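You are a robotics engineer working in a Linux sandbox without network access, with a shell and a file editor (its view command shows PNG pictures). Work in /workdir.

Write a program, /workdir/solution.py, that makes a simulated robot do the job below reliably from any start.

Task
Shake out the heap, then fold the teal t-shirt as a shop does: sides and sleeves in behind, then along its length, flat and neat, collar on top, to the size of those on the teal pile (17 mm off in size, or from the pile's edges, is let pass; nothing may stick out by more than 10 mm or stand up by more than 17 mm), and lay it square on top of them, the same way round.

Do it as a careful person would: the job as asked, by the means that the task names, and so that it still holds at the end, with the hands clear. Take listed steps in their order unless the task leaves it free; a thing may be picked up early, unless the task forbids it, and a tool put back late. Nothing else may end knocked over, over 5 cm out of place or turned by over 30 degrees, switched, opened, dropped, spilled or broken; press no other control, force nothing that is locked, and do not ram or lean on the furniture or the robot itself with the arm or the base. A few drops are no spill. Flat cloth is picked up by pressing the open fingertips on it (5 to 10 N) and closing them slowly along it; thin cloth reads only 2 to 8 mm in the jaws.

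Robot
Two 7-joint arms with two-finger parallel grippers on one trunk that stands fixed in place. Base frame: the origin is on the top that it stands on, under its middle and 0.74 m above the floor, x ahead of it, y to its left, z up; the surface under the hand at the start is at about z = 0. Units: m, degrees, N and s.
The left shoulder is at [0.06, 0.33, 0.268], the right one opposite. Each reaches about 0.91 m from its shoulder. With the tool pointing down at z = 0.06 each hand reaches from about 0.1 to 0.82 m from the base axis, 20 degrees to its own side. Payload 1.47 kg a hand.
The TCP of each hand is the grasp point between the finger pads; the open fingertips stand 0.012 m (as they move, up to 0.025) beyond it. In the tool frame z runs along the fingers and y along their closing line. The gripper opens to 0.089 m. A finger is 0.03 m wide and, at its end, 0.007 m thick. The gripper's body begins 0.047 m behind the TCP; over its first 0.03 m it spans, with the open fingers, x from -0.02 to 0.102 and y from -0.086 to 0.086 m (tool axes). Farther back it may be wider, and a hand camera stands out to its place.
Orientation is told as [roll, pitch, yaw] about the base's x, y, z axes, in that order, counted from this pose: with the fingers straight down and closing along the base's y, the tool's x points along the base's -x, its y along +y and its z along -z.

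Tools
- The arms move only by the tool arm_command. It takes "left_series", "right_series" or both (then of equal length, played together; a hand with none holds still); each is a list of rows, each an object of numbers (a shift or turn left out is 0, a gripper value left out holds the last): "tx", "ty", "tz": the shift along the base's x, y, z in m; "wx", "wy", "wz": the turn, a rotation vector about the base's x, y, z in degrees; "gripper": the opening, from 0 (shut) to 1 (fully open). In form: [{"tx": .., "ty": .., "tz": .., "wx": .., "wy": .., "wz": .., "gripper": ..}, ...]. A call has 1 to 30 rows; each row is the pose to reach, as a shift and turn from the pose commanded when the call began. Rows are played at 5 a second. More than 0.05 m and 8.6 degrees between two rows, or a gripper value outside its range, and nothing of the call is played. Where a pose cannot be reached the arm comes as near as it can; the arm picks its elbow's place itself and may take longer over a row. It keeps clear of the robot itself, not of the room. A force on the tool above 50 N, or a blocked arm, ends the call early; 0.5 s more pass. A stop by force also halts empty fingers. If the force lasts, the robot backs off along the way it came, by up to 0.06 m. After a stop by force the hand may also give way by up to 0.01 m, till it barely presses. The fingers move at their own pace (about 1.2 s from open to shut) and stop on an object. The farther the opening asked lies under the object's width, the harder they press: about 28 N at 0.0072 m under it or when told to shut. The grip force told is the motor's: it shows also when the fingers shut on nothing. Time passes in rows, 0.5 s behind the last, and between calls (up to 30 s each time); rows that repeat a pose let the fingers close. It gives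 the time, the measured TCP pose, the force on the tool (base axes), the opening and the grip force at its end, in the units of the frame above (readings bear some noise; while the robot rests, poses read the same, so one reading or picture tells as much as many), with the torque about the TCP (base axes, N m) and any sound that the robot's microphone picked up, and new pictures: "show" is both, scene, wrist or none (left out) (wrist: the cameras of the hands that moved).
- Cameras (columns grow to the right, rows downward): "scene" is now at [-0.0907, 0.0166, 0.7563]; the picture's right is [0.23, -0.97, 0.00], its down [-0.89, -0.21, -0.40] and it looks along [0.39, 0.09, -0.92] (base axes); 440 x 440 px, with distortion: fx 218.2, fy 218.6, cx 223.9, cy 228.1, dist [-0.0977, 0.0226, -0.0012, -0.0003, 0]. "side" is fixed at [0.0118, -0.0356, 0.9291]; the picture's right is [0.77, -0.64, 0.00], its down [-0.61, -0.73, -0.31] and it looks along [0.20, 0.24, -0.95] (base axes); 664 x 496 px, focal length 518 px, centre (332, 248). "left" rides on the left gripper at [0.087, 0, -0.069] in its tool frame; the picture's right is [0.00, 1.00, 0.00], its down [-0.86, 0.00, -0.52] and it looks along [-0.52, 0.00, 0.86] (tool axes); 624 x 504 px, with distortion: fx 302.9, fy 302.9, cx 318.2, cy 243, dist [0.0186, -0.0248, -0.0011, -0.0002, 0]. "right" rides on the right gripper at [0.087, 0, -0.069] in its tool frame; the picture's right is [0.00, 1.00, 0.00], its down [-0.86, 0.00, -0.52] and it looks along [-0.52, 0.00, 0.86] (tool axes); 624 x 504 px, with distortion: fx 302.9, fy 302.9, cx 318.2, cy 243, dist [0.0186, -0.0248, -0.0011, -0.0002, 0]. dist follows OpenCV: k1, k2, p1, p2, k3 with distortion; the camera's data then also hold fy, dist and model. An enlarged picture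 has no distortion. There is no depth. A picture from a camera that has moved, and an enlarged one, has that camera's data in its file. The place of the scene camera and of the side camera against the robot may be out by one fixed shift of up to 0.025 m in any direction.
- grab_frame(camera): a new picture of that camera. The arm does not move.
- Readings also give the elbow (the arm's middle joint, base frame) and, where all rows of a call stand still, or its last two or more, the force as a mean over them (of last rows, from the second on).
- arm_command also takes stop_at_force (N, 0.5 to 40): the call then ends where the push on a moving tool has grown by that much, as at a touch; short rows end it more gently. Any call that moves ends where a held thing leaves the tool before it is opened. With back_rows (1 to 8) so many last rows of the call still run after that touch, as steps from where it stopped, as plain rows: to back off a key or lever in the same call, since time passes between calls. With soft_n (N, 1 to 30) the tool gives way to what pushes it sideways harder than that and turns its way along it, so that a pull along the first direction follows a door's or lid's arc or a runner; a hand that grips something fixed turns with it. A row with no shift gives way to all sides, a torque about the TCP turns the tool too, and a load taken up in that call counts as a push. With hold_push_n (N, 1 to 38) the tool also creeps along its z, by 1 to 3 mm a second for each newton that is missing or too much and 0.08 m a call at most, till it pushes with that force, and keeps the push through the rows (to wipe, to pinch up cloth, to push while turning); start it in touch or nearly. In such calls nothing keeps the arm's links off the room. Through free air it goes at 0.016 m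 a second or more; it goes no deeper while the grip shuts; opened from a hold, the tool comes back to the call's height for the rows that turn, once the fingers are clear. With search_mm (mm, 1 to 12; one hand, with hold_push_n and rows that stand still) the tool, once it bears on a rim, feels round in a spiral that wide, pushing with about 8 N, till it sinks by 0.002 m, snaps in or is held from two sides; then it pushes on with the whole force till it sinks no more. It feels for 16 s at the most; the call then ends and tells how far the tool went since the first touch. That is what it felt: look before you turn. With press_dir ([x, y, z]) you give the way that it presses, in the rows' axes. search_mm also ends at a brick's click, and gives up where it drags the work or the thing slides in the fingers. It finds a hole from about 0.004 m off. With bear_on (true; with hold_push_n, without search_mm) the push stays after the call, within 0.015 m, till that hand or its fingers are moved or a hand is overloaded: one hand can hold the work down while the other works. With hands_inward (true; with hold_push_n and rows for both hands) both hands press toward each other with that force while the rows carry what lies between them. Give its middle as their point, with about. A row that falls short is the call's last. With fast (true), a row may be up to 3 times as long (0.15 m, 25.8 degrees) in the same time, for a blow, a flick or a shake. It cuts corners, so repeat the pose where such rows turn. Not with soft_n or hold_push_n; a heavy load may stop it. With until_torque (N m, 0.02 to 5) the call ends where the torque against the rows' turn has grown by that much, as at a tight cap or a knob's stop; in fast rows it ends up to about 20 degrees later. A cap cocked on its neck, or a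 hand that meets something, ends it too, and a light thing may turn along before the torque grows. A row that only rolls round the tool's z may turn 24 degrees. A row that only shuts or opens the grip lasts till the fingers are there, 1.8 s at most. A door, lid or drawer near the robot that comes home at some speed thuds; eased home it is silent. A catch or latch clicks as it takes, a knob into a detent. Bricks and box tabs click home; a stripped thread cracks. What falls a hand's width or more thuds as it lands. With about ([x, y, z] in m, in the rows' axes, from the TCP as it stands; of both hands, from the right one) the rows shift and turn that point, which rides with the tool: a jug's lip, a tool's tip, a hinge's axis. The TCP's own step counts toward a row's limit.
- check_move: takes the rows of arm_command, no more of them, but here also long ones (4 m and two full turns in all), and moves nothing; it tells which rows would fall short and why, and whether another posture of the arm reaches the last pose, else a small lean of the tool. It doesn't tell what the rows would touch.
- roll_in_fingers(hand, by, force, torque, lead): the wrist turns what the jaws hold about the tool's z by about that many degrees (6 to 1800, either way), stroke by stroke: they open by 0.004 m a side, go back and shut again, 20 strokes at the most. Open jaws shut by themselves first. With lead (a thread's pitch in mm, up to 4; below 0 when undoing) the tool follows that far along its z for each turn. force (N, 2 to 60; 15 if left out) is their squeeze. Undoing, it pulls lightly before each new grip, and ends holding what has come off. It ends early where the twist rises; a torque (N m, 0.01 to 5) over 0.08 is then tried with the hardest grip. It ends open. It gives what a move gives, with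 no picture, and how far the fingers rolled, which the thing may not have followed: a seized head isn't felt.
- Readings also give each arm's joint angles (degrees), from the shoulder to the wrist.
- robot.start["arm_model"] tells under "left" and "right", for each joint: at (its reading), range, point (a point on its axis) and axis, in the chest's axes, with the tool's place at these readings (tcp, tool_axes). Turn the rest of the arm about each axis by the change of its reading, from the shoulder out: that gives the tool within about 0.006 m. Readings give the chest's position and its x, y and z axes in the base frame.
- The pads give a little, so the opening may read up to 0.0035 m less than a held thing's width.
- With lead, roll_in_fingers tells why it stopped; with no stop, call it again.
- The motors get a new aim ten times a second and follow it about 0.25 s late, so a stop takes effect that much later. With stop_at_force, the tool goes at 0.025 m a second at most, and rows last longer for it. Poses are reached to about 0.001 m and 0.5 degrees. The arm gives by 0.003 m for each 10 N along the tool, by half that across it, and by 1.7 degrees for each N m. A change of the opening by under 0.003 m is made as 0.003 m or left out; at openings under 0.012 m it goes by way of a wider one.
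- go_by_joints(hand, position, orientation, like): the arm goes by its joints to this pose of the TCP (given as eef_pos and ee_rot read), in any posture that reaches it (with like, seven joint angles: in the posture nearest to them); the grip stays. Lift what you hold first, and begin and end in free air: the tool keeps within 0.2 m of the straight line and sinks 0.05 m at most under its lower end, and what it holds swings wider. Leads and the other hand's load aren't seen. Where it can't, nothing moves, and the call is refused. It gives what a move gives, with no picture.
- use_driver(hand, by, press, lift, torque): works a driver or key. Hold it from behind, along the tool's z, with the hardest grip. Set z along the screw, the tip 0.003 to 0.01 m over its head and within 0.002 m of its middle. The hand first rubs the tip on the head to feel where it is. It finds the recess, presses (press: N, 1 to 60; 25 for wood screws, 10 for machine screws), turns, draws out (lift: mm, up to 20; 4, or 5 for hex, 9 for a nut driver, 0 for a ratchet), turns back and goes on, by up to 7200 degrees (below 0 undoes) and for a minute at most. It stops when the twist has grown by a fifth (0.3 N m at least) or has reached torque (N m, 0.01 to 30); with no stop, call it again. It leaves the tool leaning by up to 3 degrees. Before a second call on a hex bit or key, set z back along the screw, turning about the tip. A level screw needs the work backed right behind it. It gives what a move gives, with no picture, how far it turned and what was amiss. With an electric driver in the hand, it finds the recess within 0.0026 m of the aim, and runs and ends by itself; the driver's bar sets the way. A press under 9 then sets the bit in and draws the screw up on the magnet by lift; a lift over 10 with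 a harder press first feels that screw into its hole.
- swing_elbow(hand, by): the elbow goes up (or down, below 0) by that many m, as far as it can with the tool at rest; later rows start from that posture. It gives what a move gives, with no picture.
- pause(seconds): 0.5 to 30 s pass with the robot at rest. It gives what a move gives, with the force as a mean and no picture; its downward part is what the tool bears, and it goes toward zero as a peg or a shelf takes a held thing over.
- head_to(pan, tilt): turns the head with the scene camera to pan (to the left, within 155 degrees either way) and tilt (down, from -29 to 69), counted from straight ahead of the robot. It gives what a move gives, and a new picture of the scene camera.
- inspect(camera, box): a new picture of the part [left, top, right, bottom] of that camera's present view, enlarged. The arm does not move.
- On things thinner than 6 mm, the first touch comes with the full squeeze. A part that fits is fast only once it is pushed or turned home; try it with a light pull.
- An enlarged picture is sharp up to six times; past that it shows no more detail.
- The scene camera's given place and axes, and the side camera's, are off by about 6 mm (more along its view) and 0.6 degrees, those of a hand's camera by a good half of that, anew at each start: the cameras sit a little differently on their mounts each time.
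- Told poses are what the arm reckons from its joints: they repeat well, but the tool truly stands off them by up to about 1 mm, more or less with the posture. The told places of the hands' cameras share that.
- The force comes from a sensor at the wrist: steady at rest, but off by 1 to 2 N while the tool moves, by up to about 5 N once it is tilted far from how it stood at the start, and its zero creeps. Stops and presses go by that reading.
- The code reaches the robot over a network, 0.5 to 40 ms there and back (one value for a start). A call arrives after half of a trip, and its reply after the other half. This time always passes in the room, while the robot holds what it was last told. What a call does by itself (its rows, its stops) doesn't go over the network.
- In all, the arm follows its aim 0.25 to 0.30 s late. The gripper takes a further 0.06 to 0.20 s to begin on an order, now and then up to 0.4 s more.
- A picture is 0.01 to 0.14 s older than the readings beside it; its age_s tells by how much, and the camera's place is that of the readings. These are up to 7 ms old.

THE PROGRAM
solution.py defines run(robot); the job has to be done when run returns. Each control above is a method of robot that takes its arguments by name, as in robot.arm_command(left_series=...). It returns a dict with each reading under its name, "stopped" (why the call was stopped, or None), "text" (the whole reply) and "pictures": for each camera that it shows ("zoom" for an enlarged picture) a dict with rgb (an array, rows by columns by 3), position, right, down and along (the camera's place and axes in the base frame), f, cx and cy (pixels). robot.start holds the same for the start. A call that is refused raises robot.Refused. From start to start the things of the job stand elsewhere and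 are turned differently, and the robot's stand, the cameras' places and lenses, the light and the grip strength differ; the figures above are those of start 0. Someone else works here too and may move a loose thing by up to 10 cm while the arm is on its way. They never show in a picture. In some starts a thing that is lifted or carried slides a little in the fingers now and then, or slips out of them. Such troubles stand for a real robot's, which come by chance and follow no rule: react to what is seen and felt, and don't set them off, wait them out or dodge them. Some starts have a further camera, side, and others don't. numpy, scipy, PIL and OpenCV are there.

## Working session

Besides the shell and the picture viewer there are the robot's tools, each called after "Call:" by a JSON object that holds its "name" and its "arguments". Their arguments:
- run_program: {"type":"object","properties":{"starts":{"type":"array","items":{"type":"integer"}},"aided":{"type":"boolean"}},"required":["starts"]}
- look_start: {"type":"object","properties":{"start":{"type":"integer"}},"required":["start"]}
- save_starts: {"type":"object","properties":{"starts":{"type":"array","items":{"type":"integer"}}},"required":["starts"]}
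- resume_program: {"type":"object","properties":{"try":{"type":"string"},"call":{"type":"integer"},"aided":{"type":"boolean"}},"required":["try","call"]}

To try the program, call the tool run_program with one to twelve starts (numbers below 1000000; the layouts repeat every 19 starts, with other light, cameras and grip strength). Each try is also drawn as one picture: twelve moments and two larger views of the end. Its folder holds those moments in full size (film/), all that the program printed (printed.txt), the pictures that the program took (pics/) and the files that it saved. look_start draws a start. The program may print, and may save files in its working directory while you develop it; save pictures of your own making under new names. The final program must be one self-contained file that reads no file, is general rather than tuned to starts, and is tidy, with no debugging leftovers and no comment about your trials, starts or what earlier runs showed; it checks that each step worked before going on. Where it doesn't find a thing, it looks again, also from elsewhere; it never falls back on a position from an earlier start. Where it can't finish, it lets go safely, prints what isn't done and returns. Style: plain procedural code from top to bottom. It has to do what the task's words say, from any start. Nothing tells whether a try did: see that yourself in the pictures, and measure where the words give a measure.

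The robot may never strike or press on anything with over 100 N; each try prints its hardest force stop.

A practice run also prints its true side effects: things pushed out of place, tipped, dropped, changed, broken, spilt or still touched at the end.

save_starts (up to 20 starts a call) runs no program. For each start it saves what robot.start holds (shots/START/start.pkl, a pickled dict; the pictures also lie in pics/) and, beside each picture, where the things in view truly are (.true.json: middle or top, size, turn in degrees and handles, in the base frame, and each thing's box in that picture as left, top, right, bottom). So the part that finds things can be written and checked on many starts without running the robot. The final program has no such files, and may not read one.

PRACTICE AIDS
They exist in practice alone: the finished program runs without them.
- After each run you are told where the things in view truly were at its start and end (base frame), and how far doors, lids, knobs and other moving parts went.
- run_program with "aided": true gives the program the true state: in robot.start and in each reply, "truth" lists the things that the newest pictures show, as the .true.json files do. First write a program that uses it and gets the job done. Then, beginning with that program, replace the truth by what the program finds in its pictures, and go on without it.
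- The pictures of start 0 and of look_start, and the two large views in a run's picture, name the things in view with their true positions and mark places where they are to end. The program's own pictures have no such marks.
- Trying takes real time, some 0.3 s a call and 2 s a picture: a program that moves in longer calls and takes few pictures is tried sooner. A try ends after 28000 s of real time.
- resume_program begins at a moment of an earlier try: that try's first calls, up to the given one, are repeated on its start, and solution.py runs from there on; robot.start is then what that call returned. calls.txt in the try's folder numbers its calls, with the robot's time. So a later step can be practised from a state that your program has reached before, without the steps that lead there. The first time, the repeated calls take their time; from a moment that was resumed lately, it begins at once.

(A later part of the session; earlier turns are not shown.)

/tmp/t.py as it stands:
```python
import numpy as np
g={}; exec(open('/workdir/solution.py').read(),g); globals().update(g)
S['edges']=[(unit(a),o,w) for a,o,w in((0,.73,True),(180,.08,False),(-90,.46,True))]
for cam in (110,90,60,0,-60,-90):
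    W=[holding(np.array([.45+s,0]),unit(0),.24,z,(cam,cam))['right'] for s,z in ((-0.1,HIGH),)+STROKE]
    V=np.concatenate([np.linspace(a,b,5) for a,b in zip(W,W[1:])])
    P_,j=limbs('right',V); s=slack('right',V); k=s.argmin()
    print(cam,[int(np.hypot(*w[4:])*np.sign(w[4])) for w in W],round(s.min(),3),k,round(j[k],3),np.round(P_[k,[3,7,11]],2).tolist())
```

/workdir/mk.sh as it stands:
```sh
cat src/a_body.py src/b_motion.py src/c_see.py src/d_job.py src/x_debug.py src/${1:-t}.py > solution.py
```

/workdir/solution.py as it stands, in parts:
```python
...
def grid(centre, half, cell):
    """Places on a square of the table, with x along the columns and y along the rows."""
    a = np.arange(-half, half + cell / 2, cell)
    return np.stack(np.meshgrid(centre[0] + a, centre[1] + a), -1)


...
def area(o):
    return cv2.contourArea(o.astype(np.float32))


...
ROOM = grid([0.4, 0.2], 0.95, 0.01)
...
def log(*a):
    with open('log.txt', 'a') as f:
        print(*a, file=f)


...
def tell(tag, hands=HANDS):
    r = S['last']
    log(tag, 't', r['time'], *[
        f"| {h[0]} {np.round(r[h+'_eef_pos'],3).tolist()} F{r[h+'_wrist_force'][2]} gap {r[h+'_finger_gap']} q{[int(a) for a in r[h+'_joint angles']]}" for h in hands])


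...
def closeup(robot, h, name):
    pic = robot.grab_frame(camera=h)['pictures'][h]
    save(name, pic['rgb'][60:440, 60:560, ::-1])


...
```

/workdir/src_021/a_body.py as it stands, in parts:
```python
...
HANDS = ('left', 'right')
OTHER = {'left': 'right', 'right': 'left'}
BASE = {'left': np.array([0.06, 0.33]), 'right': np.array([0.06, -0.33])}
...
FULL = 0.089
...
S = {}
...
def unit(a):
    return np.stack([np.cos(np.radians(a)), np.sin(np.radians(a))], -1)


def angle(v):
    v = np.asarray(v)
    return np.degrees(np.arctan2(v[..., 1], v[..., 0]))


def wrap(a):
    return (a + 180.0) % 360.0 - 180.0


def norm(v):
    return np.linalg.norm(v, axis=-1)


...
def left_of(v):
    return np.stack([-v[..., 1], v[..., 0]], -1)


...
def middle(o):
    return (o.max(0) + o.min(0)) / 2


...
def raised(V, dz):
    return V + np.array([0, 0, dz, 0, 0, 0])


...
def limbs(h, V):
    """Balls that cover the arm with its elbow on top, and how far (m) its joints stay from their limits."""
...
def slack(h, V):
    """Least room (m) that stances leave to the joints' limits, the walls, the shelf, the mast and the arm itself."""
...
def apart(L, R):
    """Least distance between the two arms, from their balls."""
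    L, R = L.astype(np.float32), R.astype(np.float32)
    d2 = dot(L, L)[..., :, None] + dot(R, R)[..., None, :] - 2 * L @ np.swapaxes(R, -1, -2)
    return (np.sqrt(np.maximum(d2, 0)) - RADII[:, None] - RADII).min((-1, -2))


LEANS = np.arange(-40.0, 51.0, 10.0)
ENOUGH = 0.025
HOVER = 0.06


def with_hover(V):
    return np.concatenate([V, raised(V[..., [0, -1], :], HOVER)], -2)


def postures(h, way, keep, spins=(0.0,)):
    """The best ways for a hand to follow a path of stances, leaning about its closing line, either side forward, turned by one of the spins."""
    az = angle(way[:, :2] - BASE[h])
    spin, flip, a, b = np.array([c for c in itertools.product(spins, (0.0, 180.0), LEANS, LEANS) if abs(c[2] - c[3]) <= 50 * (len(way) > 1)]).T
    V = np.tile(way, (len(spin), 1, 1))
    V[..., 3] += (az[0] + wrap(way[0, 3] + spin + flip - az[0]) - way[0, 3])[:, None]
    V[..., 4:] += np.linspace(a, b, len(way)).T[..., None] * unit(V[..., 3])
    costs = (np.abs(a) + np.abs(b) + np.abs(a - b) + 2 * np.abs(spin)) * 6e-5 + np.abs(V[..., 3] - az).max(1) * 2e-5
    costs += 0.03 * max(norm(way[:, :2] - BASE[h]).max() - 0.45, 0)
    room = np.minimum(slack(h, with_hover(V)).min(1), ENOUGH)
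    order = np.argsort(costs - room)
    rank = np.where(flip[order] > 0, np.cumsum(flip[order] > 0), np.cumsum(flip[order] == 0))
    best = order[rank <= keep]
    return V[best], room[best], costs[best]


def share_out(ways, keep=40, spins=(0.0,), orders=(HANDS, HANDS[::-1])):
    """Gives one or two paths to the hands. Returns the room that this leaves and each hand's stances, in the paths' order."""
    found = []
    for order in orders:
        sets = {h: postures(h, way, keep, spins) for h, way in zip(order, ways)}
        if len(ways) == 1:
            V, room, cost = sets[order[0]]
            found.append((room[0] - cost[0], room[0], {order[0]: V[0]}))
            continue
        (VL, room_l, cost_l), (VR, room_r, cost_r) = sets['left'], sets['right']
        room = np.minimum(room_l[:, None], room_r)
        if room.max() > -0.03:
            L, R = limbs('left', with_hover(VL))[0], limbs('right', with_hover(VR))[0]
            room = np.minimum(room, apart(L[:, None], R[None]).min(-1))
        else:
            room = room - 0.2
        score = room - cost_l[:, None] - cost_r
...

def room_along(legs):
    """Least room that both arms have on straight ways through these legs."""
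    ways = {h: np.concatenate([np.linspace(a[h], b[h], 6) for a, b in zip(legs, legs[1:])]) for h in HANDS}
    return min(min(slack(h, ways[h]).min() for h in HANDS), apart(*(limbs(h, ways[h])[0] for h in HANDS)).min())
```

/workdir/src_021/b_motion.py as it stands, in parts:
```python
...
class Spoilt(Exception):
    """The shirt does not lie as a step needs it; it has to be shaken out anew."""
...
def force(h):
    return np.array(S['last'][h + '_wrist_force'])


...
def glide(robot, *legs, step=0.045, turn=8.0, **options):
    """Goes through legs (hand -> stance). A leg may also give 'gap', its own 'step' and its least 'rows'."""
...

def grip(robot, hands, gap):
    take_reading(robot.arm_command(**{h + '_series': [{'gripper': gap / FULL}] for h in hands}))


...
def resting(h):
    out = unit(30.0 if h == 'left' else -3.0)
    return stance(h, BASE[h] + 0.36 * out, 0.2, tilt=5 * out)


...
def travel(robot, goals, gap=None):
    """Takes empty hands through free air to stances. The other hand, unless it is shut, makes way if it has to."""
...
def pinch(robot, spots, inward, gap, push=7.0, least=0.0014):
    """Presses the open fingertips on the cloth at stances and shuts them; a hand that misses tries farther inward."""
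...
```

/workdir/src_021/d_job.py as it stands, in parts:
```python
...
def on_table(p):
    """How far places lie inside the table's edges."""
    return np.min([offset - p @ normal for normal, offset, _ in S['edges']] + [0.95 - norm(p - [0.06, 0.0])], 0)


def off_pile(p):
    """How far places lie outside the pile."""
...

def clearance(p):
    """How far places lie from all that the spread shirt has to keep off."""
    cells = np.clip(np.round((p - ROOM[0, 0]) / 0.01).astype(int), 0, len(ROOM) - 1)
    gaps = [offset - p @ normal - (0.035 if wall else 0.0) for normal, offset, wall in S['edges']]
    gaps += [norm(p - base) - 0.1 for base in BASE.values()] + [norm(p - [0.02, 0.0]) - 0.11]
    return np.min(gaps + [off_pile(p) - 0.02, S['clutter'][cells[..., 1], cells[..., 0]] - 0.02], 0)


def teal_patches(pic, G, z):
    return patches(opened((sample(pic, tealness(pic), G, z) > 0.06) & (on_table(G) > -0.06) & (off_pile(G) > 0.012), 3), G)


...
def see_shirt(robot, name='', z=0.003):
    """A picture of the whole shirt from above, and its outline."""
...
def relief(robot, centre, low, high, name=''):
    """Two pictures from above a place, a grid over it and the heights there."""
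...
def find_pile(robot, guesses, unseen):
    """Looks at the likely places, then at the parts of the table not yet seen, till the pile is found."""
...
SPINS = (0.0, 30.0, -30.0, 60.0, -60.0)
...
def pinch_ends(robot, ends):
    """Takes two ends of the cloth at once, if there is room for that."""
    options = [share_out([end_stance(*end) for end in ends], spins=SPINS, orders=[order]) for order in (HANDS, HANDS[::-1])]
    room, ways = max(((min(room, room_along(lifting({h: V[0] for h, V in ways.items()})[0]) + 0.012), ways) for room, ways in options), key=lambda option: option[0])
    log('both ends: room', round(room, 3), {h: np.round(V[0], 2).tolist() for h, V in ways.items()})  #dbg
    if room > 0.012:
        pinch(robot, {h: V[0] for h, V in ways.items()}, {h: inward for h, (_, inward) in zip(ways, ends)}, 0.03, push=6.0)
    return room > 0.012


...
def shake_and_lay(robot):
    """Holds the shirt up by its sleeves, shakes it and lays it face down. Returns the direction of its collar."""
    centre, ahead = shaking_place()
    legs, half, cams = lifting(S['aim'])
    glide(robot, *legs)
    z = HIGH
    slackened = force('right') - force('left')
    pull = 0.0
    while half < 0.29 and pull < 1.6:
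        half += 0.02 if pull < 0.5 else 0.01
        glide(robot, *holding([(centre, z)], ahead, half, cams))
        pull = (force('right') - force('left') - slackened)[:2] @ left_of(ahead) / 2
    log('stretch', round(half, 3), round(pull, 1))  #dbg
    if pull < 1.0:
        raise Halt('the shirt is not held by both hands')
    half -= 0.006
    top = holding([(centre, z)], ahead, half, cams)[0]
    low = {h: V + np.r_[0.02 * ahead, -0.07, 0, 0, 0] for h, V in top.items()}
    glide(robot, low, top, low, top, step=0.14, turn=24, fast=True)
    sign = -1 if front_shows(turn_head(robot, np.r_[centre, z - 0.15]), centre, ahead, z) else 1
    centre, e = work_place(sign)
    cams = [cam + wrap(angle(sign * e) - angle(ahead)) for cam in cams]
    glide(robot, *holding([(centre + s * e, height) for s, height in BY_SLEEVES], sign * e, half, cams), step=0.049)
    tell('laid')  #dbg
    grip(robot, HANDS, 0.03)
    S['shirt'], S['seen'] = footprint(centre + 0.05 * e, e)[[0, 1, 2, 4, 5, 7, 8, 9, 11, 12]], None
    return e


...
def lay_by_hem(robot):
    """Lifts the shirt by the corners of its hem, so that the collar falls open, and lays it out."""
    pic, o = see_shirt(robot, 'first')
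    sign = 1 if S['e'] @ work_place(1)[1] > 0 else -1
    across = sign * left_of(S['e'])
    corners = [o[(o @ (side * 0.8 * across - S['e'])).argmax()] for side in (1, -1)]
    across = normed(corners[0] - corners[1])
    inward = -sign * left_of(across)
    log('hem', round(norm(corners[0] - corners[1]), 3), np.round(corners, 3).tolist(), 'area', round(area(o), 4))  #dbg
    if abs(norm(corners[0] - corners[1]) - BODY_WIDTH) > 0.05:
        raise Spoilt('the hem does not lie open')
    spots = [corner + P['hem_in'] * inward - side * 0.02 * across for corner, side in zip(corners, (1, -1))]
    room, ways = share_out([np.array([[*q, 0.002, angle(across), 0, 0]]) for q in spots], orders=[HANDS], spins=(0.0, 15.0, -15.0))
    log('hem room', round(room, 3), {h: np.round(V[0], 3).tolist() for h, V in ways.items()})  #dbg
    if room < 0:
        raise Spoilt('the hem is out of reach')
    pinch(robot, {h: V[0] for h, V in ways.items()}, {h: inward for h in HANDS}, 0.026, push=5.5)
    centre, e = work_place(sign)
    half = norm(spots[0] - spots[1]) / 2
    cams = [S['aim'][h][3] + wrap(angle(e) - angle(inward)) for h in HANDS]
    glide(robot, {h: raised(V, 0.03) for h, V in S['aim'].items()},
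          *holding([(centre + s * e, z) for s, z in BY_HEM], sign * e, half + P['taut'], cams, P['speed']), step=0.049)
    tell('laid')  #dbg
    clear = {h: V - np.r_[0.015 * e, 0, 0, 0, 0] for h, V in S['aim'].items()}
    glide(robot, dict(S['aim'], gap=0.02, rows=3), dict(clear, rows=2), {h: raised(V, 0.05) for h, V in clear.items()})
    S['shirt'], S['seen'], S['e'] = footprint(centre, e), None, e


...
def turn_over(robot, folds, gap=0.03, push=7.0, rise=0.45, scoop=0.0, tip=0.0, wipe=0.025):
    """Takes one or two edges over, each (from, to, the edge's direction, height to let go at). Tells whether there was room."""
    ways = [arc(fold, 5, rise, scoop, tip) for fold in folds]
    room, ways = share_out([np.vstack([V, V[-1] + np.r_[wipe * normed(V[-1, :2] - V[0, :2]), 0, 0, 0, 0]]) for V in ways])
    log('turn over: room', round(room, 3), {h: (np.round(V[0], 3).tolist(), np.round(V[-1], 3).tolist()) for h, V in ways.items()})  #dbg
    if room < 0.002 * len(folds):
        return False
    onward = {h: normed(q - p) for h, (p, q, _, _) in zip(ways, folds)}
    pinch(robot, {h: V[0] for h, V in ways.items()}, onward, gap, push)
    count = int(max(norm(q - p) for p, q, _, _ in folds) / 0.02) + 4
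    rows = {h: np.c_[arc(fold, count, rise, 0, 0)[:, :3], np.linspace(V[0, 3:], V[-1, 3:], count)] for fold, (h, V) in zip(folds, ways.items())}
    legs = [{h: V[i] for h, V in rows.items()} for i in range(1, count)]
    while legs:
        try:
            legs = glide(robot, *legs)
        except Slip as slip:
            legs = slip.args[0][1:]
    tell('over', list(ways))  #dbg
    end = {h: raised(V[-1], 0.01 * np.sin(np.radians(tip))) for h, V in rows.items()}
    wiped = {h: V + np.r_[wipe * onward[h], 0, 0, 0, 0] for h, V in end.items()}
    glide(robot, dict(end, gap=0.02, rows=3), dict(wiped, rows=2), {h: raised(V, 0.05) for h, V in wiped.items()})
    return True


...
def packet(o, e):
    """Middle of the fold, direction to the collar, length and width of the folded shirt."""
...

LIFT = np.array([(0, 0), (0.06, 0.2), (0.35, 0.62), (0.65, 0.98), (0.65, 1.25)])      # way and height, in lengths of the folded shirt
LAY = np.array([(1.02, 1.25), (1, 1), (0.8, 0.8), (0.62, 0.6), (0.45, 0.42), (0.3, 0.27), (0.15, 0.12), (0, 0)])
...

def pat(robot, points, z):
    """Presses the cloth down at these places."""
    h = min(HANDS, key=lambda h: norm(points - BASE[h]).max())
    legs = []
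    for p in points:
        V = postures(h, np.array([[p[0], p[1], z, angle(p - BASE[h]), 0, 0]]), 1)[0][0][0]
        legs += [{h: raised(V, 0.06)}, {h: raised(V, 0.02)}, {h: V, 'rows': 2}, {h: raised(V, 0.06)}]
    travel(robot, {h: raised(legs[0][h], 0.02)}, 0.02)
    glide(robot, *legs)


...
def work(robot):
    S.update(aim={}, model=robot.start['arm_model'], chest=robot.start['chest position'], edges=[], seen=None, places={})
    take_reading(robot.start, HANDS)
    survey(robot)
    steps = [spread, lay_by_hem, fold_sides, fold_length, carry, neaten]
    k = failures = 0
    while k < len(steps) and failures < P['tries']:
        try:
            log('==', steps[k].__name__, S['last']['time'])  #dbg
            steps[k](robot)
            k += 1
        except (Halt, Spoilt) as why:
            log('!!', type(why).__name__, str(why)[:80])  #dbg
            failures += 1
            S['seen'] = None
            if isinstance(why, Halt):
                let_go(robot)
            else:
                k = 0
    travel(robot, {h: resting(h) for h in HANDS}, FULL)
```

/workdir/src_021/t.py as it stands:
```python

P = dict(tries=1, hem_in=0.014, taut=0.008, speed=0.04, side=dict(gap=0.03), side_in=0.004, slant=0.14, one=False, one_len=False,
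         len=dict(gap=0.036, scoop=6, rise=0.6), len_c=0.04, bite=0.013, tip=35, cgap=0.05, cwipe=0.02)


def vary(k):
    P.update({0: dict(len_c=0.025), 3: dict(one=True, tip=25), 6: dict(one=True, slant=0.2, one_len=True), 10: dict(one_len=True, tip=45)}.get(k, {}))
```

```bash
cd /workdir; python3 - <<'E'
import re
s=open('src/a_body.py').read()
old=s[s.index("LEANS = np.arange"):s.index("def room_along")]
new='''ENOUGH = 0.025
HOVER = 0.06
# Leans of a hand about its closing line, at the beginning and the end of a path.
ANY_LEAN = [(a, b) for a in range(-40, 51, 10) for b in range(-40, 51, 10) if abs(a - b) <= 50]
STEADY_LEAN = [(a, a) for a in range(-40, 41, 5)]


def with_hover(V):
    return np.concatenate([V, raised(V[..., [0, -1], :], HOVER)], -2)


def postures(h, way, keep, spins=(0.0,), leans=ANY_LEAN):
    """The best ways for a hand to follow a path of stances, leaning about its closing line, either side forward, turned by one of the spins."""
    az = angle(way[:, :2] - BASE[h])
    spin, flip, a, b = np.array([(s, f, a, b) for s in spins for f in (0.0, 180.0) for a, b in leans if a == b or len(way) > 1]).T
    V = np.tile(way, (len(spin), 1, 1))
    V[..., 3] += (az[0] + wrap(way[0, 3] + spin + flip - az[0]) - way[0, 3])[:, None]
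    V[..., 4:] += np.linspace(a, b, len(way)).T[..., None] * unit(V[..., 3])
    costs = (np.abs(a) + np.abs(b) + np.abs(a - b) + 2 * np.abs(spin)) * 6e-5 + np.abs(V[..., 3] - az).max(1) * 2e-5
    costs += 0.03 * max(norm(way[:, :2] - BASE[h]).max() - 0.45, 0)
    room = np.minimum(slack(h, with_hover(V)).min(1), ENOUGH)
    order = np.argsort(costs - room)
    rank = np.where(flip[order] > 0, np.cumsum(flip[order] > 0), np.cumsum(flip[order] == 0))
    best = order[rank <= keep]
    return V[best], room[best], costs[best]


def share_out(ways, keep=40, spins=((0.0,), (0.0,)), orders=(HANDS, HANDS[::-1]), leans=ANY_LEAN):
    """Gives one or two paths to the hands. Returns the room that this leaves and each hand's stances, in the paths' order."""
    found = []
    for order in orders:
        sets = {h: postures(h, way, keep, spin, leans) for h, way, spin in zip(order, ways, spins)}
        if len(ways) == 1:
            V, room, cost = sets[order[0]]
            found.append((room[0] - cost[0], room[0], {order[0]: V[0]}))
            continue
        (VL, room_l, cost_l), (VR, room_r, cost_r) = sets['left'], sets['right']
        room = np.minimum(room_l[:, None], room_r)
        if room.max() > -0.03:
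            L, R = limbs('left', with_hover(VL))[0], limbs('right', with_hover(VR))[0]
            room = np.minimum(room, apart(L[:, None], R[None]).min(-1))
        else:
            room = room - 0.2
        score = room - cost_l[:, None] - cost_r
        i, j = np.unravel_index(score.argmax(), score.shape)
        found.append((score[i, j], room[i, j], {h: VL[i] if h == 'left' else VR[j] for h in order}))
    return max(found, key=lambda f: f[0])[1:]


'''
open('src/a_body.py','w').write(s.replace(old,new))
s=open('src/d_job.py').read()
s=s.replace("spins=SPINS, orders=[order])","spins=(SPINS, SPINS), orders=[order])").replace("spins=(0.0, 15.0, -15.0))","spins=[(0.0, 15.0, -15.0)] * 2)")
old=s[s.index("LIFT = np.array"):s.index("def pat(")]
new='''LIFT = np.array([(0, 0), (0.04, 0.2), (0.12, 0.6), (0.15, 1.0), (0.15, 1.25)])      # way and height, in lengths of the folded shirt
LAY = np.array([(1.02, 1.25), (1, 1), (0.8, 0.8), (0.62, 0.6), (0.45, 0.42), (0.3, 0.27), (0.15, 0.12), (0, 0)])
KEY_ROWS = [0, 4, 7, 11, 14]


def carrying_way(fold, e, length, centre, up, rows=slice(None)):
    """The room and both hands' stances for lifting the folded shirt by its fold and laying it, collar first, on a pile."""
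    heading = angle(e) + wrap(angle(-up) - angle(e))
    lift = np.r_[fold + P['c_in'] * e, 0.001, angle(e), 0, 0] + np.c_[LIFT[:, :1] * length * e, LIFT[:, 1] * length, np.zeros((len(LIFT), 3))]
    lay = np.r_[centre - (length / 2 - P['bite']) * up, S['pile']['top'] + P['c_z'], heading, 0, 0] + np.c_[
        LAY[:, :1] * (length - 0.01) * up, LAY[:, 1] * (length - 0.015), np.zeros(len(LAY)), np.clip(1.15 - 1.3 * LAY[:, :1], 0, 1) * P['tip'] * up]
    way = np.vstack([lift, np.linspace(lift[-1], lay[0], 4)[1:-1], lay])[rows]
    half = P['c_half'] + P['c_taut'] * (way[:, 2:3] > 0.01)
    sides = (1, -1) if e[0] > 0 else (-1, 1)
    ways = [way + np.c_[side * half * unit(way[:, 3] + 90), np.zeros((len(way), 1)), np.full(len(way), 90.0), np.zeros((len(way), 2))] for side in sides]
    return share_out(ways, keep=12, orders=[HANDS], leans=STEADY_LEAN)


def slide(centre, heading, goal, turn, count):
    """Places and headings of a thing that slides on an arc to a goal while it turns evenly."""
    f = np.linspace(0, 1, count)
    turn = np.asarray(turn, float)[..., None] + 1e-3
    chord = (goal - centre) @ [1, 1j]
    way = (np.exp(1j * np.radians(turn) * f) - 1) / (np.exp(1j * np.radians(turn)) - 1) * chord[..., None]
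    return centre + np.stack([way.real, way.imag], -1), heading + turn * f


RIM = np.array([(a, b) for a in (-0.5, -0.25, 0, 0.25, 0.5) for b in (-0.5, -0.25, 0, 0.25, 0.5) if 0.5 in (abs(a), abs(b))])


def sliding_room(centres, headings, shirt):
    """The least room that the pile has on ways over the table, beside the folded shirt's middle."""
    up = unit(headings)[..., None, :]
    rim = centres[..., None, :] + RIM[:, :1] * S['pile']['length'] * up + RIM[:, 1:] * S['pile']['width'] * left_of(up)
    return np.minimum(obstacles(rim) + 0.02, norm(rim - shirt) - 0.15).min(-1)


def dragging_way(centres, headings):
    """The room, the hand and its stances for sliding the pile, with the open fingers pressed on its middle."""
    room, ways = share_out([np.c_[centres, np.full(len(centres), 0.02), headings + 90, np.zeros((len(centres), 2))]], leans=STEADY_LEAN)
    return room, *ways.popitem()


def landing(fold, e, length):
    """The nearest place, and the turn, at which both hands can lay the shirt on the pile."""
    centre, heading = S['pile']['centre'], angle(S['pile']['up'])
    best = carrying_way(fold, e, length, centre, unit(heading))[0] + 0.012, centre, 0.0
    if best[0] > 0.016:
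        return best[1:]
    places = grid(centre, 0.4, 0.02).reshape(-1, 2)
    places = places[(on_table(places) > 0.11) & (np.max([norm(places - base) for base in BASE.values()], 0) < 0.8)]
    turns = np.arange(-60.0, 61.0, 10.0)
    places, turns = np.repeat(places, len(turns), 0), np.tile(turns, len(places))
    rooms = sliding_room(*slide(centre, heading, places, turns, 7), fold + length / 2 * e)
    near = norm(places + length / 2 * unit(heading + turns) - BASE['right'])
    free = (rooms.min(1) > min(rooms[0, 0] - 0.003, 0.015)) & (rooms[:, -1] > 0.015)
    reach = np.array([norm(places + k * length / 2 * unit(heading + turns) - base) for k in (1, -1) for base in BASE.values()])
    free &= (reach.max(0) < 0.8) & (reach.min(0) > 0.17)
    efforts = 0.06 * norm(places - centre) + 6e-5 * np.abs(turns)
    for k in np.flatnonzero(free)[np.argsort(efforts[free])]:
        if 0.02 - efforts[k] < best[0]:
            break
        score = min(carrying_way(fold, e, length, places[k], unit(heading + turns[k]), KEY_ROWS)[0], 0.02) - efforts[k]
        if score > best[0] and dragging_way(*slide(centre, heading, places[k], turns[k], 5))[0] > 0.005:
            best = score, places[k], turns[k]
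    return best[1:]


def drag_pile(robot, goal, turn, top):
    """Presses the open fingers on the middle of the pile and slides it to a goal."""
    room, h, way = dragging_way(*slide(S['pile']['centre'], angle(S['pile']['up']), goal, turn, 9))
    log('drag', h, round(room, 3), np.round(way[0], 3).tolist(), np.round(way[-1], 3).tolist())  #dbg
    way[:, 2] = top - 0.008
    travel(robot, {h: raised(way[0], HOVER), OTHER[h]: resting(OTHER[h])}, FULL)
    zero = force(h)[2]
    for _ in range(9):
        glide(robot, {h: way[0], 'rows': 2})
        felt = force(h)[2] - zero
        log('   z', round(way[0, 2], 4), round(felt, 1))  #dbg
        if felt > P['drag'] - 2:
            break
        way[:, 2] -= min((P['drag'] - felt) * 0.0006, 0.008)
    glide(robot, *[{h: V} for V in way[1:]], step=0.025)
    log('   F', force(h))  #dbg
    past_slips(robot, {h: raised(way[-1], 0.08)})
    S['pile'].update(centre=goal, up=unit(angle(S['pile']['up']) + turn))


def carry(robot):
    """Lifts the folded shirt by its fold and lays it on the pile, collar first, which turns it face up."""
    _, o = see_shirt(robot, 'packet', z=0.012)
    fold, e, length, width = packet(o, S['e'])
    log('packet', round(length, 3), round(width, 3), 'fill', round(area(o) / length / width, 3), round(angle(e), 1))  #dbg
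    if abs(length - S['pile']['length']) > 0.05 or abs(width - S['pile']['width']) > 0.06:
        raise Spoilt('the folded shirt is not of the pile\\'s size')
    relief(robot, middle(o), 0.0, 0.07, 'packet')  #dbg
    S['pile'] = find_pile(robot, [S['pile']['centre']], on_table(ROOM) > 0.08)
    goal, turn = landing(fold, e, length)
    log('landing', np.round(goal, 3), turn, S['last']['time'])  #dbg
    if norm(goal - S['pile']['centre']) > 0 or turn:
        S.setdefault('home', dict(S['pile']))
        drag_pile(robot, goal, turn, S['pile']['top'])
        S['pile'] = find_pile(robot, [goal], on_table(ROOM) > 0.08)
    up = S['pile']['up']
    room, ways = carrying_way(fold, e, length, S['pile']['centre'], up)
    log('carry', round(room, 3), {h: (np.round(V[0], 3).tolist(), np.round(V[-1], 3).tolist()) for h, V in ways.items()})  #dbg
    legs = [dict(zip(ways, pair)) for pair in zip(*ways.values())]
    pinch(robot, legs[0], {h: e for h in HANDS}, P['cgap'], push=P['cpush'], least=0.003)
    glide(robot, *legs[1:-len(LAY)], step=0.035, turn=7.0)
    closeup(robot, 'left', 'hang')  #dbg
    past_slips(robot, *legs[-len(LAY):], step=0.03)
    tell('down')  #dbg
    closeup(robot, 'right', 'down')  #dbg
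    end = {h: raised(V, 0.015 * np.sin(np.radians(P['tip']))) for h, V in legs[-1].items()}
    clear = {h: V + np.r_[-P['cwipe'] * up, 0.002, 0, 0, 0] for h, V in end.items()}
    past_slips(robot, dict(end, gap=0.03, rows=4), dict(clear, rows=3), {h: V + np.r_[-0.005 * up, 0.07, 0, 0, 0] for h, V in clear.items()})
    S['packet'] = length, width


def put_back(robot):
    if 'home' in S:
        drag_pile(robot, S['home']['centre'], wrap(angle(S['home']['up']) - angle(S['pile']['up'])), S['pile']['top'] + 0.02)
        relief(robot, S['pile']['centre'], S['pile']['top'], S['pile']['top'] + 0.07, 'patted')


'''
s=s.replace(old,new)
old=s[s.index("def clearance(p)"):s.index("def teal_patches")]
new='''def obstacles(p):
    """How far places lie from the table's edges, the robot and the other things."""
    cells = np.clip(np.round((p - ROOM[0, 0]) / 0.01).astype(int), 0, len(ROOM) - 1)
    gaps = [offset - p @ normal - (0.035 if wall else 0.0) for normal, offset, wall in S['edges']]
    gaps += [norm(p - base) - 0.085 for base in BASE.values()] + [norm(p - [0.02, 0.0]) - 0.11]
    return np.min(gaps + [S['clutter'][cells[..., 1], cells[..., 0]] - 0.02], 0)


def clearance(p):
    """How far places lie from all that the spread shirt has to keep off."""
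    return np.minimum(obstacles(p), off_pile(p) - 0.02)


'''
s=s.replace(old,new)
s=s.replace('''    while legs:
        try:
            legs = glide(robot, *legs)
        except Slip as slip:
            legs = slip.args[0][1:]
''','''    past_slips(robot, *legs)
''').replace("fold_length, carry, neaten]","fold_length, carry, neaten, put_back]").replace("    glide(robot, *legs)\n\n\ndef neaten","    past_slips(robot, *legs)\n\n\ndef neaten")
open('src/d_job.py','w').write(s)
s=open('src/b_motion.py').read()
s=s.replace('''def grip(robot''','''def past_slips(robot, *legs, **options):
    """Goes through legs, and goes on where the robot stops because cloth left a hand."""
    while legs:
        try:
            legs = glide(robot, *legs, **options)
        except Slip as slip:
            legs = slip.args[0][1:]


def grip(robot''')
open('src/b_motion.py','w').write(s)
open('src/t.py','w').write('''

P = dict(tries=1, hem_in=0.014, taut=0.008, speed=0.04, side=dict(gap=0.03), side_in=0.004, slant=0.14, one=False, one_len=False,
         len=dict(gap=0.036, scoop=6, rise=0.6), len_c=0.035, bite=0.013, tip=0, cgap=0.05, cwipe=0.025, cpush=6.5, c_in=0.002, c_z=0.01,
         c_half=0.072, c_taut=0.003, drag=20)


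def vary(k):
    P.update({}.get(k, {}))
''')
E
sh mk.sh; cat > /tmp/e3.py <<'E'
import numpy as np, itertools, time, sys
g={}; exec(open('/workdir/solution.py').read(),g)
globals().update(g)
S['clutter']=np.ones(ROOM.shape[:2])
np.set_printoptions(precision=3,suppress=True,linewidth=200)
S['edges']=[(unit(a),o,w) for a,o,w in ((0.,.72,'back'),(180.,.08,False),(-90.,.46,'end'))]
def test(c,a,fold,e):
    S['pile']=dict(centre=np.array(c),up=unit(float(a)),length=.226,width=.19,top=.039)
    t=time.time(); C,turn=landing(fold,e,.222); t=time.time()-t
    r,W=carrying_way(fold,e,.222,C,unit(a+turn))
    d=dragging_way(*slide(np.array(c),a,C,turn,9))
    print(c,a,'->',C,a+turn,'l %.2f slip %d'%(norm(C-c),wrap(angle(C-c)-a-turn/2)),'room %.3f'%r,{h:(V[0,3:].round().tolist(),V[-1,3].round()) for h,V in W.items()},'drag %.3f'%d[0],d[2][0,3:].round(),'%.1fs'%t)
for tip in (0,15):
  P['tip']=tip
  for c,a in (((.129,.545),-15),((.089,.508),-5),((.147,.539),19),((.098,.528),-27),((.132,.504),6),((.104,.534),31)):
    test(c,a,np.array([.425,.016]),unit(180.))
S['edges']=[(unit(a),o,w) for a,o,w in ((45,1.05,'end'),(135,.41,'back'),(-135,.35,'end'),(-45,.4,False))]
for c,a in (((.264,-.012),154),((.222,-.096),149),((.273,-.025),145),((.258,-.039),120)):
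    test(c,a,np.array([.45,.21]),unit(-20.))
E
python3 /tmp/e3.py
```

```text
(0.129, 0.545) -15 -> [0.349 0.385] -15.0 l 0.27 slip -21 room 0.025 {'left': ([90.0, -0.0, -10.0], np.float64(75.0)), 'right': ([90.0, 0.0, 25.0], np.float64(75.0))} drag 0.025 [ 75.  -5. -19.] 0.4s
(0.089, 0.508) -5 -> [0.369 0.368] -35.0 l 0.31 slip -6 room 0.019 {'left': ([90.0, -0.0, -20.0], np.float64(55.0)), 'right': ([90.0, 0.0, 15.0], np.float64(55.0))} drag 0.025 [ 85.  -2. -25.] 0.3s
(0.147, 0.539) 19 -> [0.347 0.379] -11.0 l 0.26 slip -42 room 0.024 {'left': ([90.0, -0.0, -10.0], np.float64(79.0)), 'right': ([90.0, 0.0, 25.0], np.float64(79.0))} drag 0.025 [109.   7. -19.] 0.3s
(0.098, 0.528) -27 -> [0.358 0.388] -17.0 l 0.30 slip -6 room 0.025 {'left': ([90.0, -0.0, -10.0], np.float64(73.0)), 'right': ([90.0, 0.0, 25.0], np.float64(73.0))} drag 0.025 [ 63. -11. -22.] 0.5s
(0.132, 0.504) 6 -> [0.372 0.344] -44.0 l 0.29 slip -14 room 0.022 {'left': ([90.0, -0.0, -25.0], np.float64(46.0)), 'right': ([90.0, 0.0, 10.0], np.float64(46.0))} drag 0.025 [ 96.   3. -25.] 0.4s
(0.104, 0.534) 31 -> [0.344 0.374] -9.0 l 0.29 slip -44 room 0.022 {'left': ([90.0, -0.0, -10.0], np.float64(81.0)), 'right': ([90.0, 0.0, 25.0], np.float64(81.0))} drag 0.025 [121.  10. -17.] 0.3s
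(0.129, 0.545) -15 -> [0.389 0.365] -15.0 l 0.32 slip -19 room 0.021 {'left': ([90.0, -0.0, -10.0], np.float64(75.0)), 'right': ([90.0, 0.0, 25.0], np.float64(75.0))} drag 0.025 [ 75.  -5. -19.] 0.7s
(0.089, 0.508) -5 -> [0.449 0.348] -35.0 l 0.39 slip -3 room 0.025 {'left': ([90.0, -0.0, -15.0], np.float64(55.0)), 'right': ([90.0, 0.0, 20.0], np.float64(55.0))} drag 0.025 [ 85.  -2. -25.] 0.6s
(0.147, 0.539) 19 -> [0.367 0.359] -11.0 l 0.28 slip -43 room 0.023 {'left': ([90.0, -0.0, -20.0], np.float64(79.0)), 'right': ([90.0, 0.0, 25.0], np.float64(79.0))} drag 0.025 [109.   7. -19.] 0.5s
(0.098, 0.528) -27 -> [0.418 0.328] -27.0 l 0.38 slip -5 room 0.025 {'left': ([90.0, 0.0, 0.0], np.float64(63.0)), 'right': ([90.0, 0.0, 30.0], np.float64(63.0))} drag 0.025 [ 63. -11. -22.] 1.0s
(0.132, 0.504) 6 -> [0.452 0.344] -34.0 l 0.36 slip -12 room 0.025 {'left': ([90.0, -0.0, -10.0], np.float64(56.0)), 'right': ([90.0, 0.0, 25.0], np.float64(56.0))} drag 0.025 [ 96.   3. -25.] 0.5s
(0.104, 0.534) 31 -> [0.364 0.354] -9.0 l 0.32 slip -45 room 0.024 {'left': ([90.0, -0.0, -20.0], np.float64(81.0)), 'right': ([90.0, 0.0, 25.0], np.float64(81.0))} drag 0.025 [121.  13. -21.] 0.5s
(0.264, -0.012) 154 -> [ 0.284 -0.012] 144.0 l 0.02 slip -148 room 0.012 {'left': ([70.0, -12.0, -33.0], np.float64(54.0)), 'right': ([70.0, -3.0, -9.0], np.float64(54.0))} drag 0.025 [64.  0.  0.] 0.7s
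(0.222, -0.096) 149 -> [ 0.302 -0.016] 139.0 l 0.11 slip -98 room 0.019 {'left': ([70.0, -9.0, -23.0], np.float64(49.0)), 'right': ([70.0, -2.0, -5.0], np.float64(49.0))} drag 0.025 [59. -3. -4.] 2.2s
(0.273, -0.025) 145 -> [ 0.273 -0.025] 145.0 l 0.00 slip -145 room 0.008 {'left': ([70.0, -14.0, -38.0], np.float64(55.0)), 'right': ([70.0, -3.0, -9.0], np.float64(55.0))} drag 0.025 [55.  0.  0.] 0.0s
(0.258, -0.039) 120 -> [ 0.298 -0.019] 130.0 l 0.04 slip -98 room 0.019 {'left': ([70.0, -10.0, -28.0], np.float64(40.0)), 'right': ([70.0, -2.0, -5.0], np.float64(40.0))} drag 0.025 [30.  0.  0.] 1.2s
```

```bash
cd /workdir; cat > /tmp/e4.py <<'E'
exec(open('/tmp/e3.py').read().split('for tip')[0])
S['edges']=[(unit(a),o,w) for a,o,w in ((45,1.05,'end'),(135,.41,'back'),(-135,.35,'end'),(-45,.4,False))]
for c,a in (((.264,-.012),154),((.222,-.096),149),((.273,-.025),145),((.258,-.039),120)):
    test(c,a,np.array([.45,.21]),unit(-20.))
    r,W=carrying_way(np.array([.45,.21]),unit(-20.),.222,np.array(c),unit(float(a)))
    print(r,{h:V[0,3:].round() for h,V in W.items()})
    for h in W: print(h,slack(h,W[h]))
    print('apart',apart(*(limbs(h,W[h])[0] for h in HANDS)))
E
python3 /tmp/e4.py
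```

```text
(0.264, -0.012) 154 -> [ 0.284 -0.012] 144.0 l 0.02 slip -148 room 0.012 {'left': ([70.0, -12.0, -33.0], np.float64(54.0)), 'right': ([70.0, -2.0, -5.0], np.float64(54.0))} drag 0.025 [64.  0.  0.] 0.7s
-0.01115325887483097 {'left': array([70.,  0.,  0.]), 'right': array([70., -2., -5.])}
left [ 0.048  0.068  0.063  0.057  0.054  0.022  0.016 -0.009 -0.011  0.026  0.056  0.055  0.056  0.063  0.065]
right [ 0.071  0.105  0.084  0.052  0.029  0.117  0.074  0.004  0.001 -0.007 -0.003  0.013  0.037  0.069  0.077]
apart [-0.011 -0.006 -0.006 -0.006 -0.006 -0.006 -0.006 -0.006 -0.006 -0.006 -0.006 -0.006 -0.006 -0.006 -0.006]
(0.222, -0.096) 149 -> [ 0.302 -0.016] 139.0 l 0.11 slip -98 room 0.022 {'left': ([70.0, -9.0, -23.0], np.float64(49.0)), 'right': ([70.0, -2.0, -5.0], np.float64(49.0))} drag 0.025 [59. -3. -4.] 2.1s
-0.23106607020074427 {'left': array([-110.,    0.,    0.]), 'right': array([ 70.,  -7., -19.])}
left [0.048 0.068 0.063 0.057 0.054 0.022 0.032 0.027 0.039 0.043 0.055 0.056 0.072 0.086 0.082]
right [ 0.043  0.041  0.02  -0.009 -0.031  0.08   0.085 -0.008 -0.012 -0.028 -0.031 -0.022 -0.002  0.029  0.063]
apart [-0.042 -0.037 -0.037 -0.037 -0.037 -0.037 -0.037 -0.037 -0.037 -0.037 -0.037 -0.037 -0.037 -0.037 -0.037]
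(0.273, -0.025) 145 -> [ 0.273 -0.025] 145.0 l 0.00 slip -145 room 0.008 {'left': ([70.0, -14.0, -38.0], np.float64(55.0)), 'right': ([70.0, -3.0, -9.0], np.float64(55.0))} drag 0.025 [55.  0.  0.] 0.0s
0.007928425040545542 {'left': array([ 70., -14., -38.]), 'right': array([70., -3., -9.])}
left [0.024 0.068 0.092 0.079 0.074 0.037 0.03  0.008 0.012 0.057 0.057 0.055 0.073 0.073 0.072]
right [0.072 0.088 0.066 0.035 0.012 0.096 0.098 0.025 0.022 0.011 0.011 0.022 0.04  0.067 0.093]
apart [0.035 0.04  0.04  0.04  0.04  0.04  0.04  0.04  0.04  0.04  0.04  0.04  0.04  0.04  0.04 ]
(0.258, -0.039) 120 -> [ 0.298 -0.019] 130.0 l 0.04 slip -98 room 0.022 {'left': ([70.0, -10.0, -28.0], np.float64(40.0)), 'right': ([70.0, -2.0, -5.0], np.float64(40.0))} drag 0.025 [30.  0.  0.] 1.2s
-0.00994470367425826 {'left': array([70.,  0.,  0.]), 'right': array([ 70.,  -5., -14.])}
left [0.048 0.068 0.063 0.057 0.054 0.024 0.025 0.03  0.033 0.044 0.055 0.058 0.08  0.089 0.086]
right [ 0.067  0.064  0.043  0.013 -0.01   0.066  0.124  0.066  0.066  0.046  0.034  0.028  0.029  0.039  0.052]
apart [-0.01  -0.004 -0.004 -0.004 -0.004 -0.005 -0.005 -0.004 -0.004 -0.004 -0.004 -0.004 -0.004 -0.004 -0.004]
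```

```bash
cd /workdir; python3 - <<'E'
s=open('src/d_job.py').read()
old=s[s.index("LIFT = np.array"):s.index("def slide(")]
new='''LIFT = np.array([(0, 0), (0.04, 0.2), (0.1, 0.6), (0.1, 0.9), (0.0, 1.1)])      # way and height, in lengths of the folded shirt
LAY = np.array([(1.0, 1.17), (1, 1), (0.8, 0.8), (0.62, 0.6), (0.45, 0.42), (0.3, 0.27), (0.15, 0.12), (0, 0)])
KEY_ROWS = [0, 4, 7, 11, 14]


def carrying_way(fold, e, length, centre, up, rows=slice(None)):
    """The room and both hands' stances for lifting the folded shirt by its fold and laying it, collar first, on a pile."""
    heading = angle(e) + wrap(angle(-up) - angle(e))
    lift = np.r_[fold + P['c_in'] * e, 0.001, angle(e), 0, 0] + np.c_[LIFT[:, :1] * length * e, LIFT[:, 1] * length, np.zeros((len(LIFT), 3))]
    options = []
    for tip in (0, 15, 30) if up[0] < 0 else (0,):
        lay = np.r_[centre - (length / 2 - P['bite']) * up, S['pile']['top'] + P['c_z'], heading, 0, 0] + np.c_[
            LAY[:, :1] * (length - 0.01) * up, LAY[:, 1] * (length - 0.015), np.zeros(len(LAY)),
            np.maximum(tip, np.clip(1.15 - 1.3 * LAY[:, :1], 0, 1) * P['tip']) * up]
        way = np.vstack([lift, np.linspace(lift[-1], lay[0], 4)[1:-1], lay])[rows]
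        half = P['c_half'] + P['c_taut'] * (way[:, 2:3] > 0.01)
        ways = [way + np.c_[side * np.sign(e[0]) * half * unit(way[:, 3] + 90), np.tile([0, 90.0, 0, 0], (len(way), 1))] for side in (1, -1)]
        room, ways = share_out(ways, keep=12, orders=[HANDS], leans=STEADY_LEAN)
        options.append((room - 1e-4 * tip, room, ways))
    return max(options, key=lambda option: option[0])[1:]


'''
s=s.replace(old,new)
s=s.replace('''    end = {h: raised(V, 0.015 * np.sin(np.radians(P['tip']))) for h, V in legs[-1].items()}''','''    end = {h: raised(V, 0.015 * np.sin(np.radians(V[4:] @ up))) for h, V in legs[-1].items()}''')
open('src/d_job.py','w').write(s)
E
sed -i 's/c_half=0.072/c_half=0.075/' src/t.py; sh mk.sh; python3 /tmp/e4.py
```

```text
(0.264, -0.012) 154 -> [ 0.264 -0.012] 154.0 l 0.00 slip -154 room 0.016 {'left': ([70.0, -9.0, -23.0], np.float64(64.0)), 'right': ([70.0, -5.0, -14.0], np.float64(64.0))} drag 0.025 [64.  0.  0.] 0.2s
0.016055453234349426 {'left': array([ 70.,  -9., -23.]), 'right': array([ 70.,  -5., -14.])}
left [0.054 0.095 0.073 0.064 0.055 0.033 0.026 0.027 0.036 0.055 0.059 0.084 0.096 0.098 0.092]
right [0.07  0.067 0.047 0.027 0.016 0.094 0.118 0.023 0.026 0.043 0.07  0.102 0.128 0.119 0.094]
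apart [0.018 0.023 0.023 0.023 0.023 0.022 0.02  0.018 0.018 0.018 0.018 0.018 0.018 0.018 0.018]
(0.222, -0.096) 149 -> [ 0.302 -0.036] 139.0 l 0.10 slip -107 room 0.016 {'left': ([70.0, -7.0, -19.0], np.float64(49.0)), 'right': ([70.0, -3.0, -9.0], np.float64(49.0))} drag 0.025 [59. -3. -4.] 6.1s
-0.02696216154160236 {'left': array([70., -3., -9.]), 'right': array([ 70.,  -9., -23.])}
left [0.062 0.081 0.064 0.057 0.048 0.032 0.015 0.03  0.03  0.047 0.057 0.055 0.067 0.072 0.071]
right [ 0.022  0.02   0.002 -0.017 -0.027  0.081  0.104  0.005  0.004 -0.007 -0.007  0.004  0.024  0.054  0.086]
apart [-0.024 -0.017 -0.013 -0.01  -0.01  -0.009 -0.009 -0.009 -0.009 -0.009 -0.009 -0.009 -0.009 -0.009 -0.009]
(0.273, -0.025) 145 -> [ 0.273 -0.025] 145.0 l 0.00 slip -145 room 0.016 {'left': ([70.0, -9.0, -23.0], np.float64(55.0)), 'right': ([70.0, -5.0, -14.0], np.float64(55.0))} drag 0.025 [55.  0.  0.] 0.1s
0.016055453234349426 {'left': array([ 70.,  -9., -23.]), 'right': array([ 70.,  -5., -14.])}
left [0.054 0.095 0.073 0.064 0.055 0.032 0.027 0.029 0.038 0.048 0.054 0.067 0.094 0.107 0.101]
right [0.07  0.067 0.047 0.027 0.016 0.097 0.112 0.021 0.022 0.021 0.032 0.052 0.077 0.106 0.109]
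apart [0.018 0.023 0.023 0.023 0.023 0.023 0.022 0.021 0.021 0.021 0.021 0.021 0.021 0.021 0.021]
(0.258, -0.039) 120 -> [ 0.278 -0.019] 130.0 l 0.03 slip -80 room 0.025 {'left': ([70.0, -9.0, -23.0], np.float64(40.0)), 'right': ([70.0, -3.0, -9.0], np.float64(40.0))} drag 0.025 [30.  0.  0.] 1.3s
0.00210775362960898 {'left': array([ 70.,  -5., -14.]), 'right': array([ 70.,  -5., -14.])}
left [0.072 0.086 0.066 0.059 0.049 0.03  0.027 0.028 0.036 0.045 0.054 0.063 0.087 0.104 0.101]
right [0.07  0.067 0.047 0.027 0.016 0.088 0.119 0.064 0.064 0.044 0.031 0.025 0.026 0.035 0.049]
apart [0.005 0.01  0.01  0.01  0.01  0.01  0.01  0.01  0.01  0.01  0.01  0.01  0.01  0.01  0.01 ]
```

```bash
cd /workdir; python3 - <<'E'
s=open('src/a_body.py').read()
s=s.replace("STEADY_LEAN = [(a, a) for a in range(-40, 41, 5)]","STEADY_LEAN = [(a, a) for a in range(-40, 41, 5)]\nSLOW_LEAN = [(a, a + b) for a in range(-40, 41, 5) for b in (0, 15, -15, 30, -30) if abs(a + b) <= 50]")
s=s.replace("(np.abs(a) + np.abs(b) + np.abs(a - b) + 2 * np.abs(spin)) * 6e-5","(np.abs(a) + np.abs(b) + (1 if leans is ANY_LEAN else 4) * np.abs(a - b) + 2 * np.abs(spin)) * 6e-5")
open('src/a_body.py','w').write(s)
s=open('src/d_job.py').read()
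s=s.replace("share_out(ways, keep=12, orders=[HANDS], leans=STEADY_LEAN)","share_out(ways, keep=12 if rough else 60, orders=[HANDS], leans=STEADY_LEAN if rough else SLOW_LEAN)")
s=s.replace("centre, up, rows=slice(None)):","centre, up, rough=False):").replace("[1:-1], lay])[rows]","[1:-1], lay])[[0, 4, 7, 11, 14] if rough else slice(None)]").replace("KEY_ROWS = [0, 4, 7, 11, 14]\n","").replace("KEY_ROWS)","True)")
open('src/d_job.py','w').write(s)
E
sh mk.sh; python3 /tmp/e4.py
```

```text
(0.264, -0.012) 154 -> [ 0.264 -0.012] 154.0 l 0.00 slip -154 room 0.016 {'left': ([70.0, -14.0, -38.0], np.float64(64.0)), 'right': ([70.0, -5.0, -14.0], np.float64(64.0))} drag 0.025 [64.  0.  0.] 3.3s
0.016055453234349426 {'left': array([ 70., -14., -38.]), 'right': array([ 70.,  -5., -14.])}
left [0.024 0.068 0.091 0.078 0.065 0.039 0.036 0.018 0.02  0.054 0.055 0.057 0.077 0.084 0.071]
right [0.07  0.067 0.047 0.027 0.016 0.097 0.112 0.021 0.022 0.027 0.043 0.067 0.094 0.125 0.109]
apart [0.029 0.033 0.033 0.033 0.033 0.034 0.034 0.034 0.034 0.034 0.034 0.034 0.034 0.034 0.034]
(0.222, -0.096) 149 -> [ 0.302 -0.036] 139.0 l 0.10 slip -107 room 0.016 {'left': ([70.0, -7.0, -19.0], np.float64(49.0)), 'right': ([70.0, -3.0, -9.0], np.float64(49.0))} drag 0.025 [59. -3. -4.] 7.9s
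-0.008904610071646543 {'left': array([ 70.,  -7., -19.]), 'right': array([ 70.,  -5., -14.])}
left [0.063 0.09  0.07  0.061 0.052 0.031 0.011 0.003 0.003 0.048 0.059 0.054 0.064 0.072 0.07 ]
right [ 0.07   0.062  0.037  0.013 -0.003  0.1    0.088 -0.004 -0.001 -0.009 -0.003  0.015  0.041  0.076  0.092]
apart [ 0.011  0.015  0.014  0.013  0.012  0.011  0.01   0.009  0.007  0.005  0.003  0.001 -0.001 -0.004 -0.006]
(0.273, -0.025) 145 -> [ 0.273 -0.025] 145.0 l 0.00 slip -145 room 0.016 {'left': ([70.0, -9.0, -23.0], np.float64(55.0)), 'right': ([70.0, -5.0, -14.0], np.float64(55.0))} drag 0.025 [55.  0.  0.] 2.3s
0.016055453234349426 {'left': array([ 70.,  -9., -23.]), 'right': array([ 70.,  -5., -14.])}
left [0.054 0.095 0.073 0.064 0.055 0.032 0.027 0.029 0.038 0.048 0.054 0.067 0.094 0.107 0.101]
right [0.07  0.067 0.047 0.027 0.016 0.097 0.112 0.021 0.022 0.021 0.032 0.052 0.077 0.106 0.109]
apart [0.018 0.023 0.023 0.023 0.023 0.023 0.022 0.021 0.021 0.021 0.021 0.021 0.021 0.021 0.021]
(0.258, -0.039) 120 -> [ 0.258 -0.039] 120.0 l 0.00 slip -120 room 0.023 {'left': ([70.0, -14.0, -38.0], np.float64(30.0)), 'right': ([70.0, -2.0, -5.0], np.float64(30.0))} drag 0.025 [30.  0.  0.] 2.2s
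0.022512101709842677 {'left': array([ 70., -14., -38.]), 'right': array([70., -2., -5.])}
left [0.024 0.068 0.091 0.078 0.065 0.053 0.04  0.031 0.043 0.054 0.066 0.095 0.095 0.093 0.072]
right [0.071 0.105 0.081 0.056 0.041 0.109 0.112 0.057 0.06  0.043 0.034 0.033 0.04  0.056 0.075]
apart [0.045 0.048 0.047 0.046 0.045 0.043 0.041 0.039 0.036 0.034 0.032 0.029 0.027 0.025 0.023]
```

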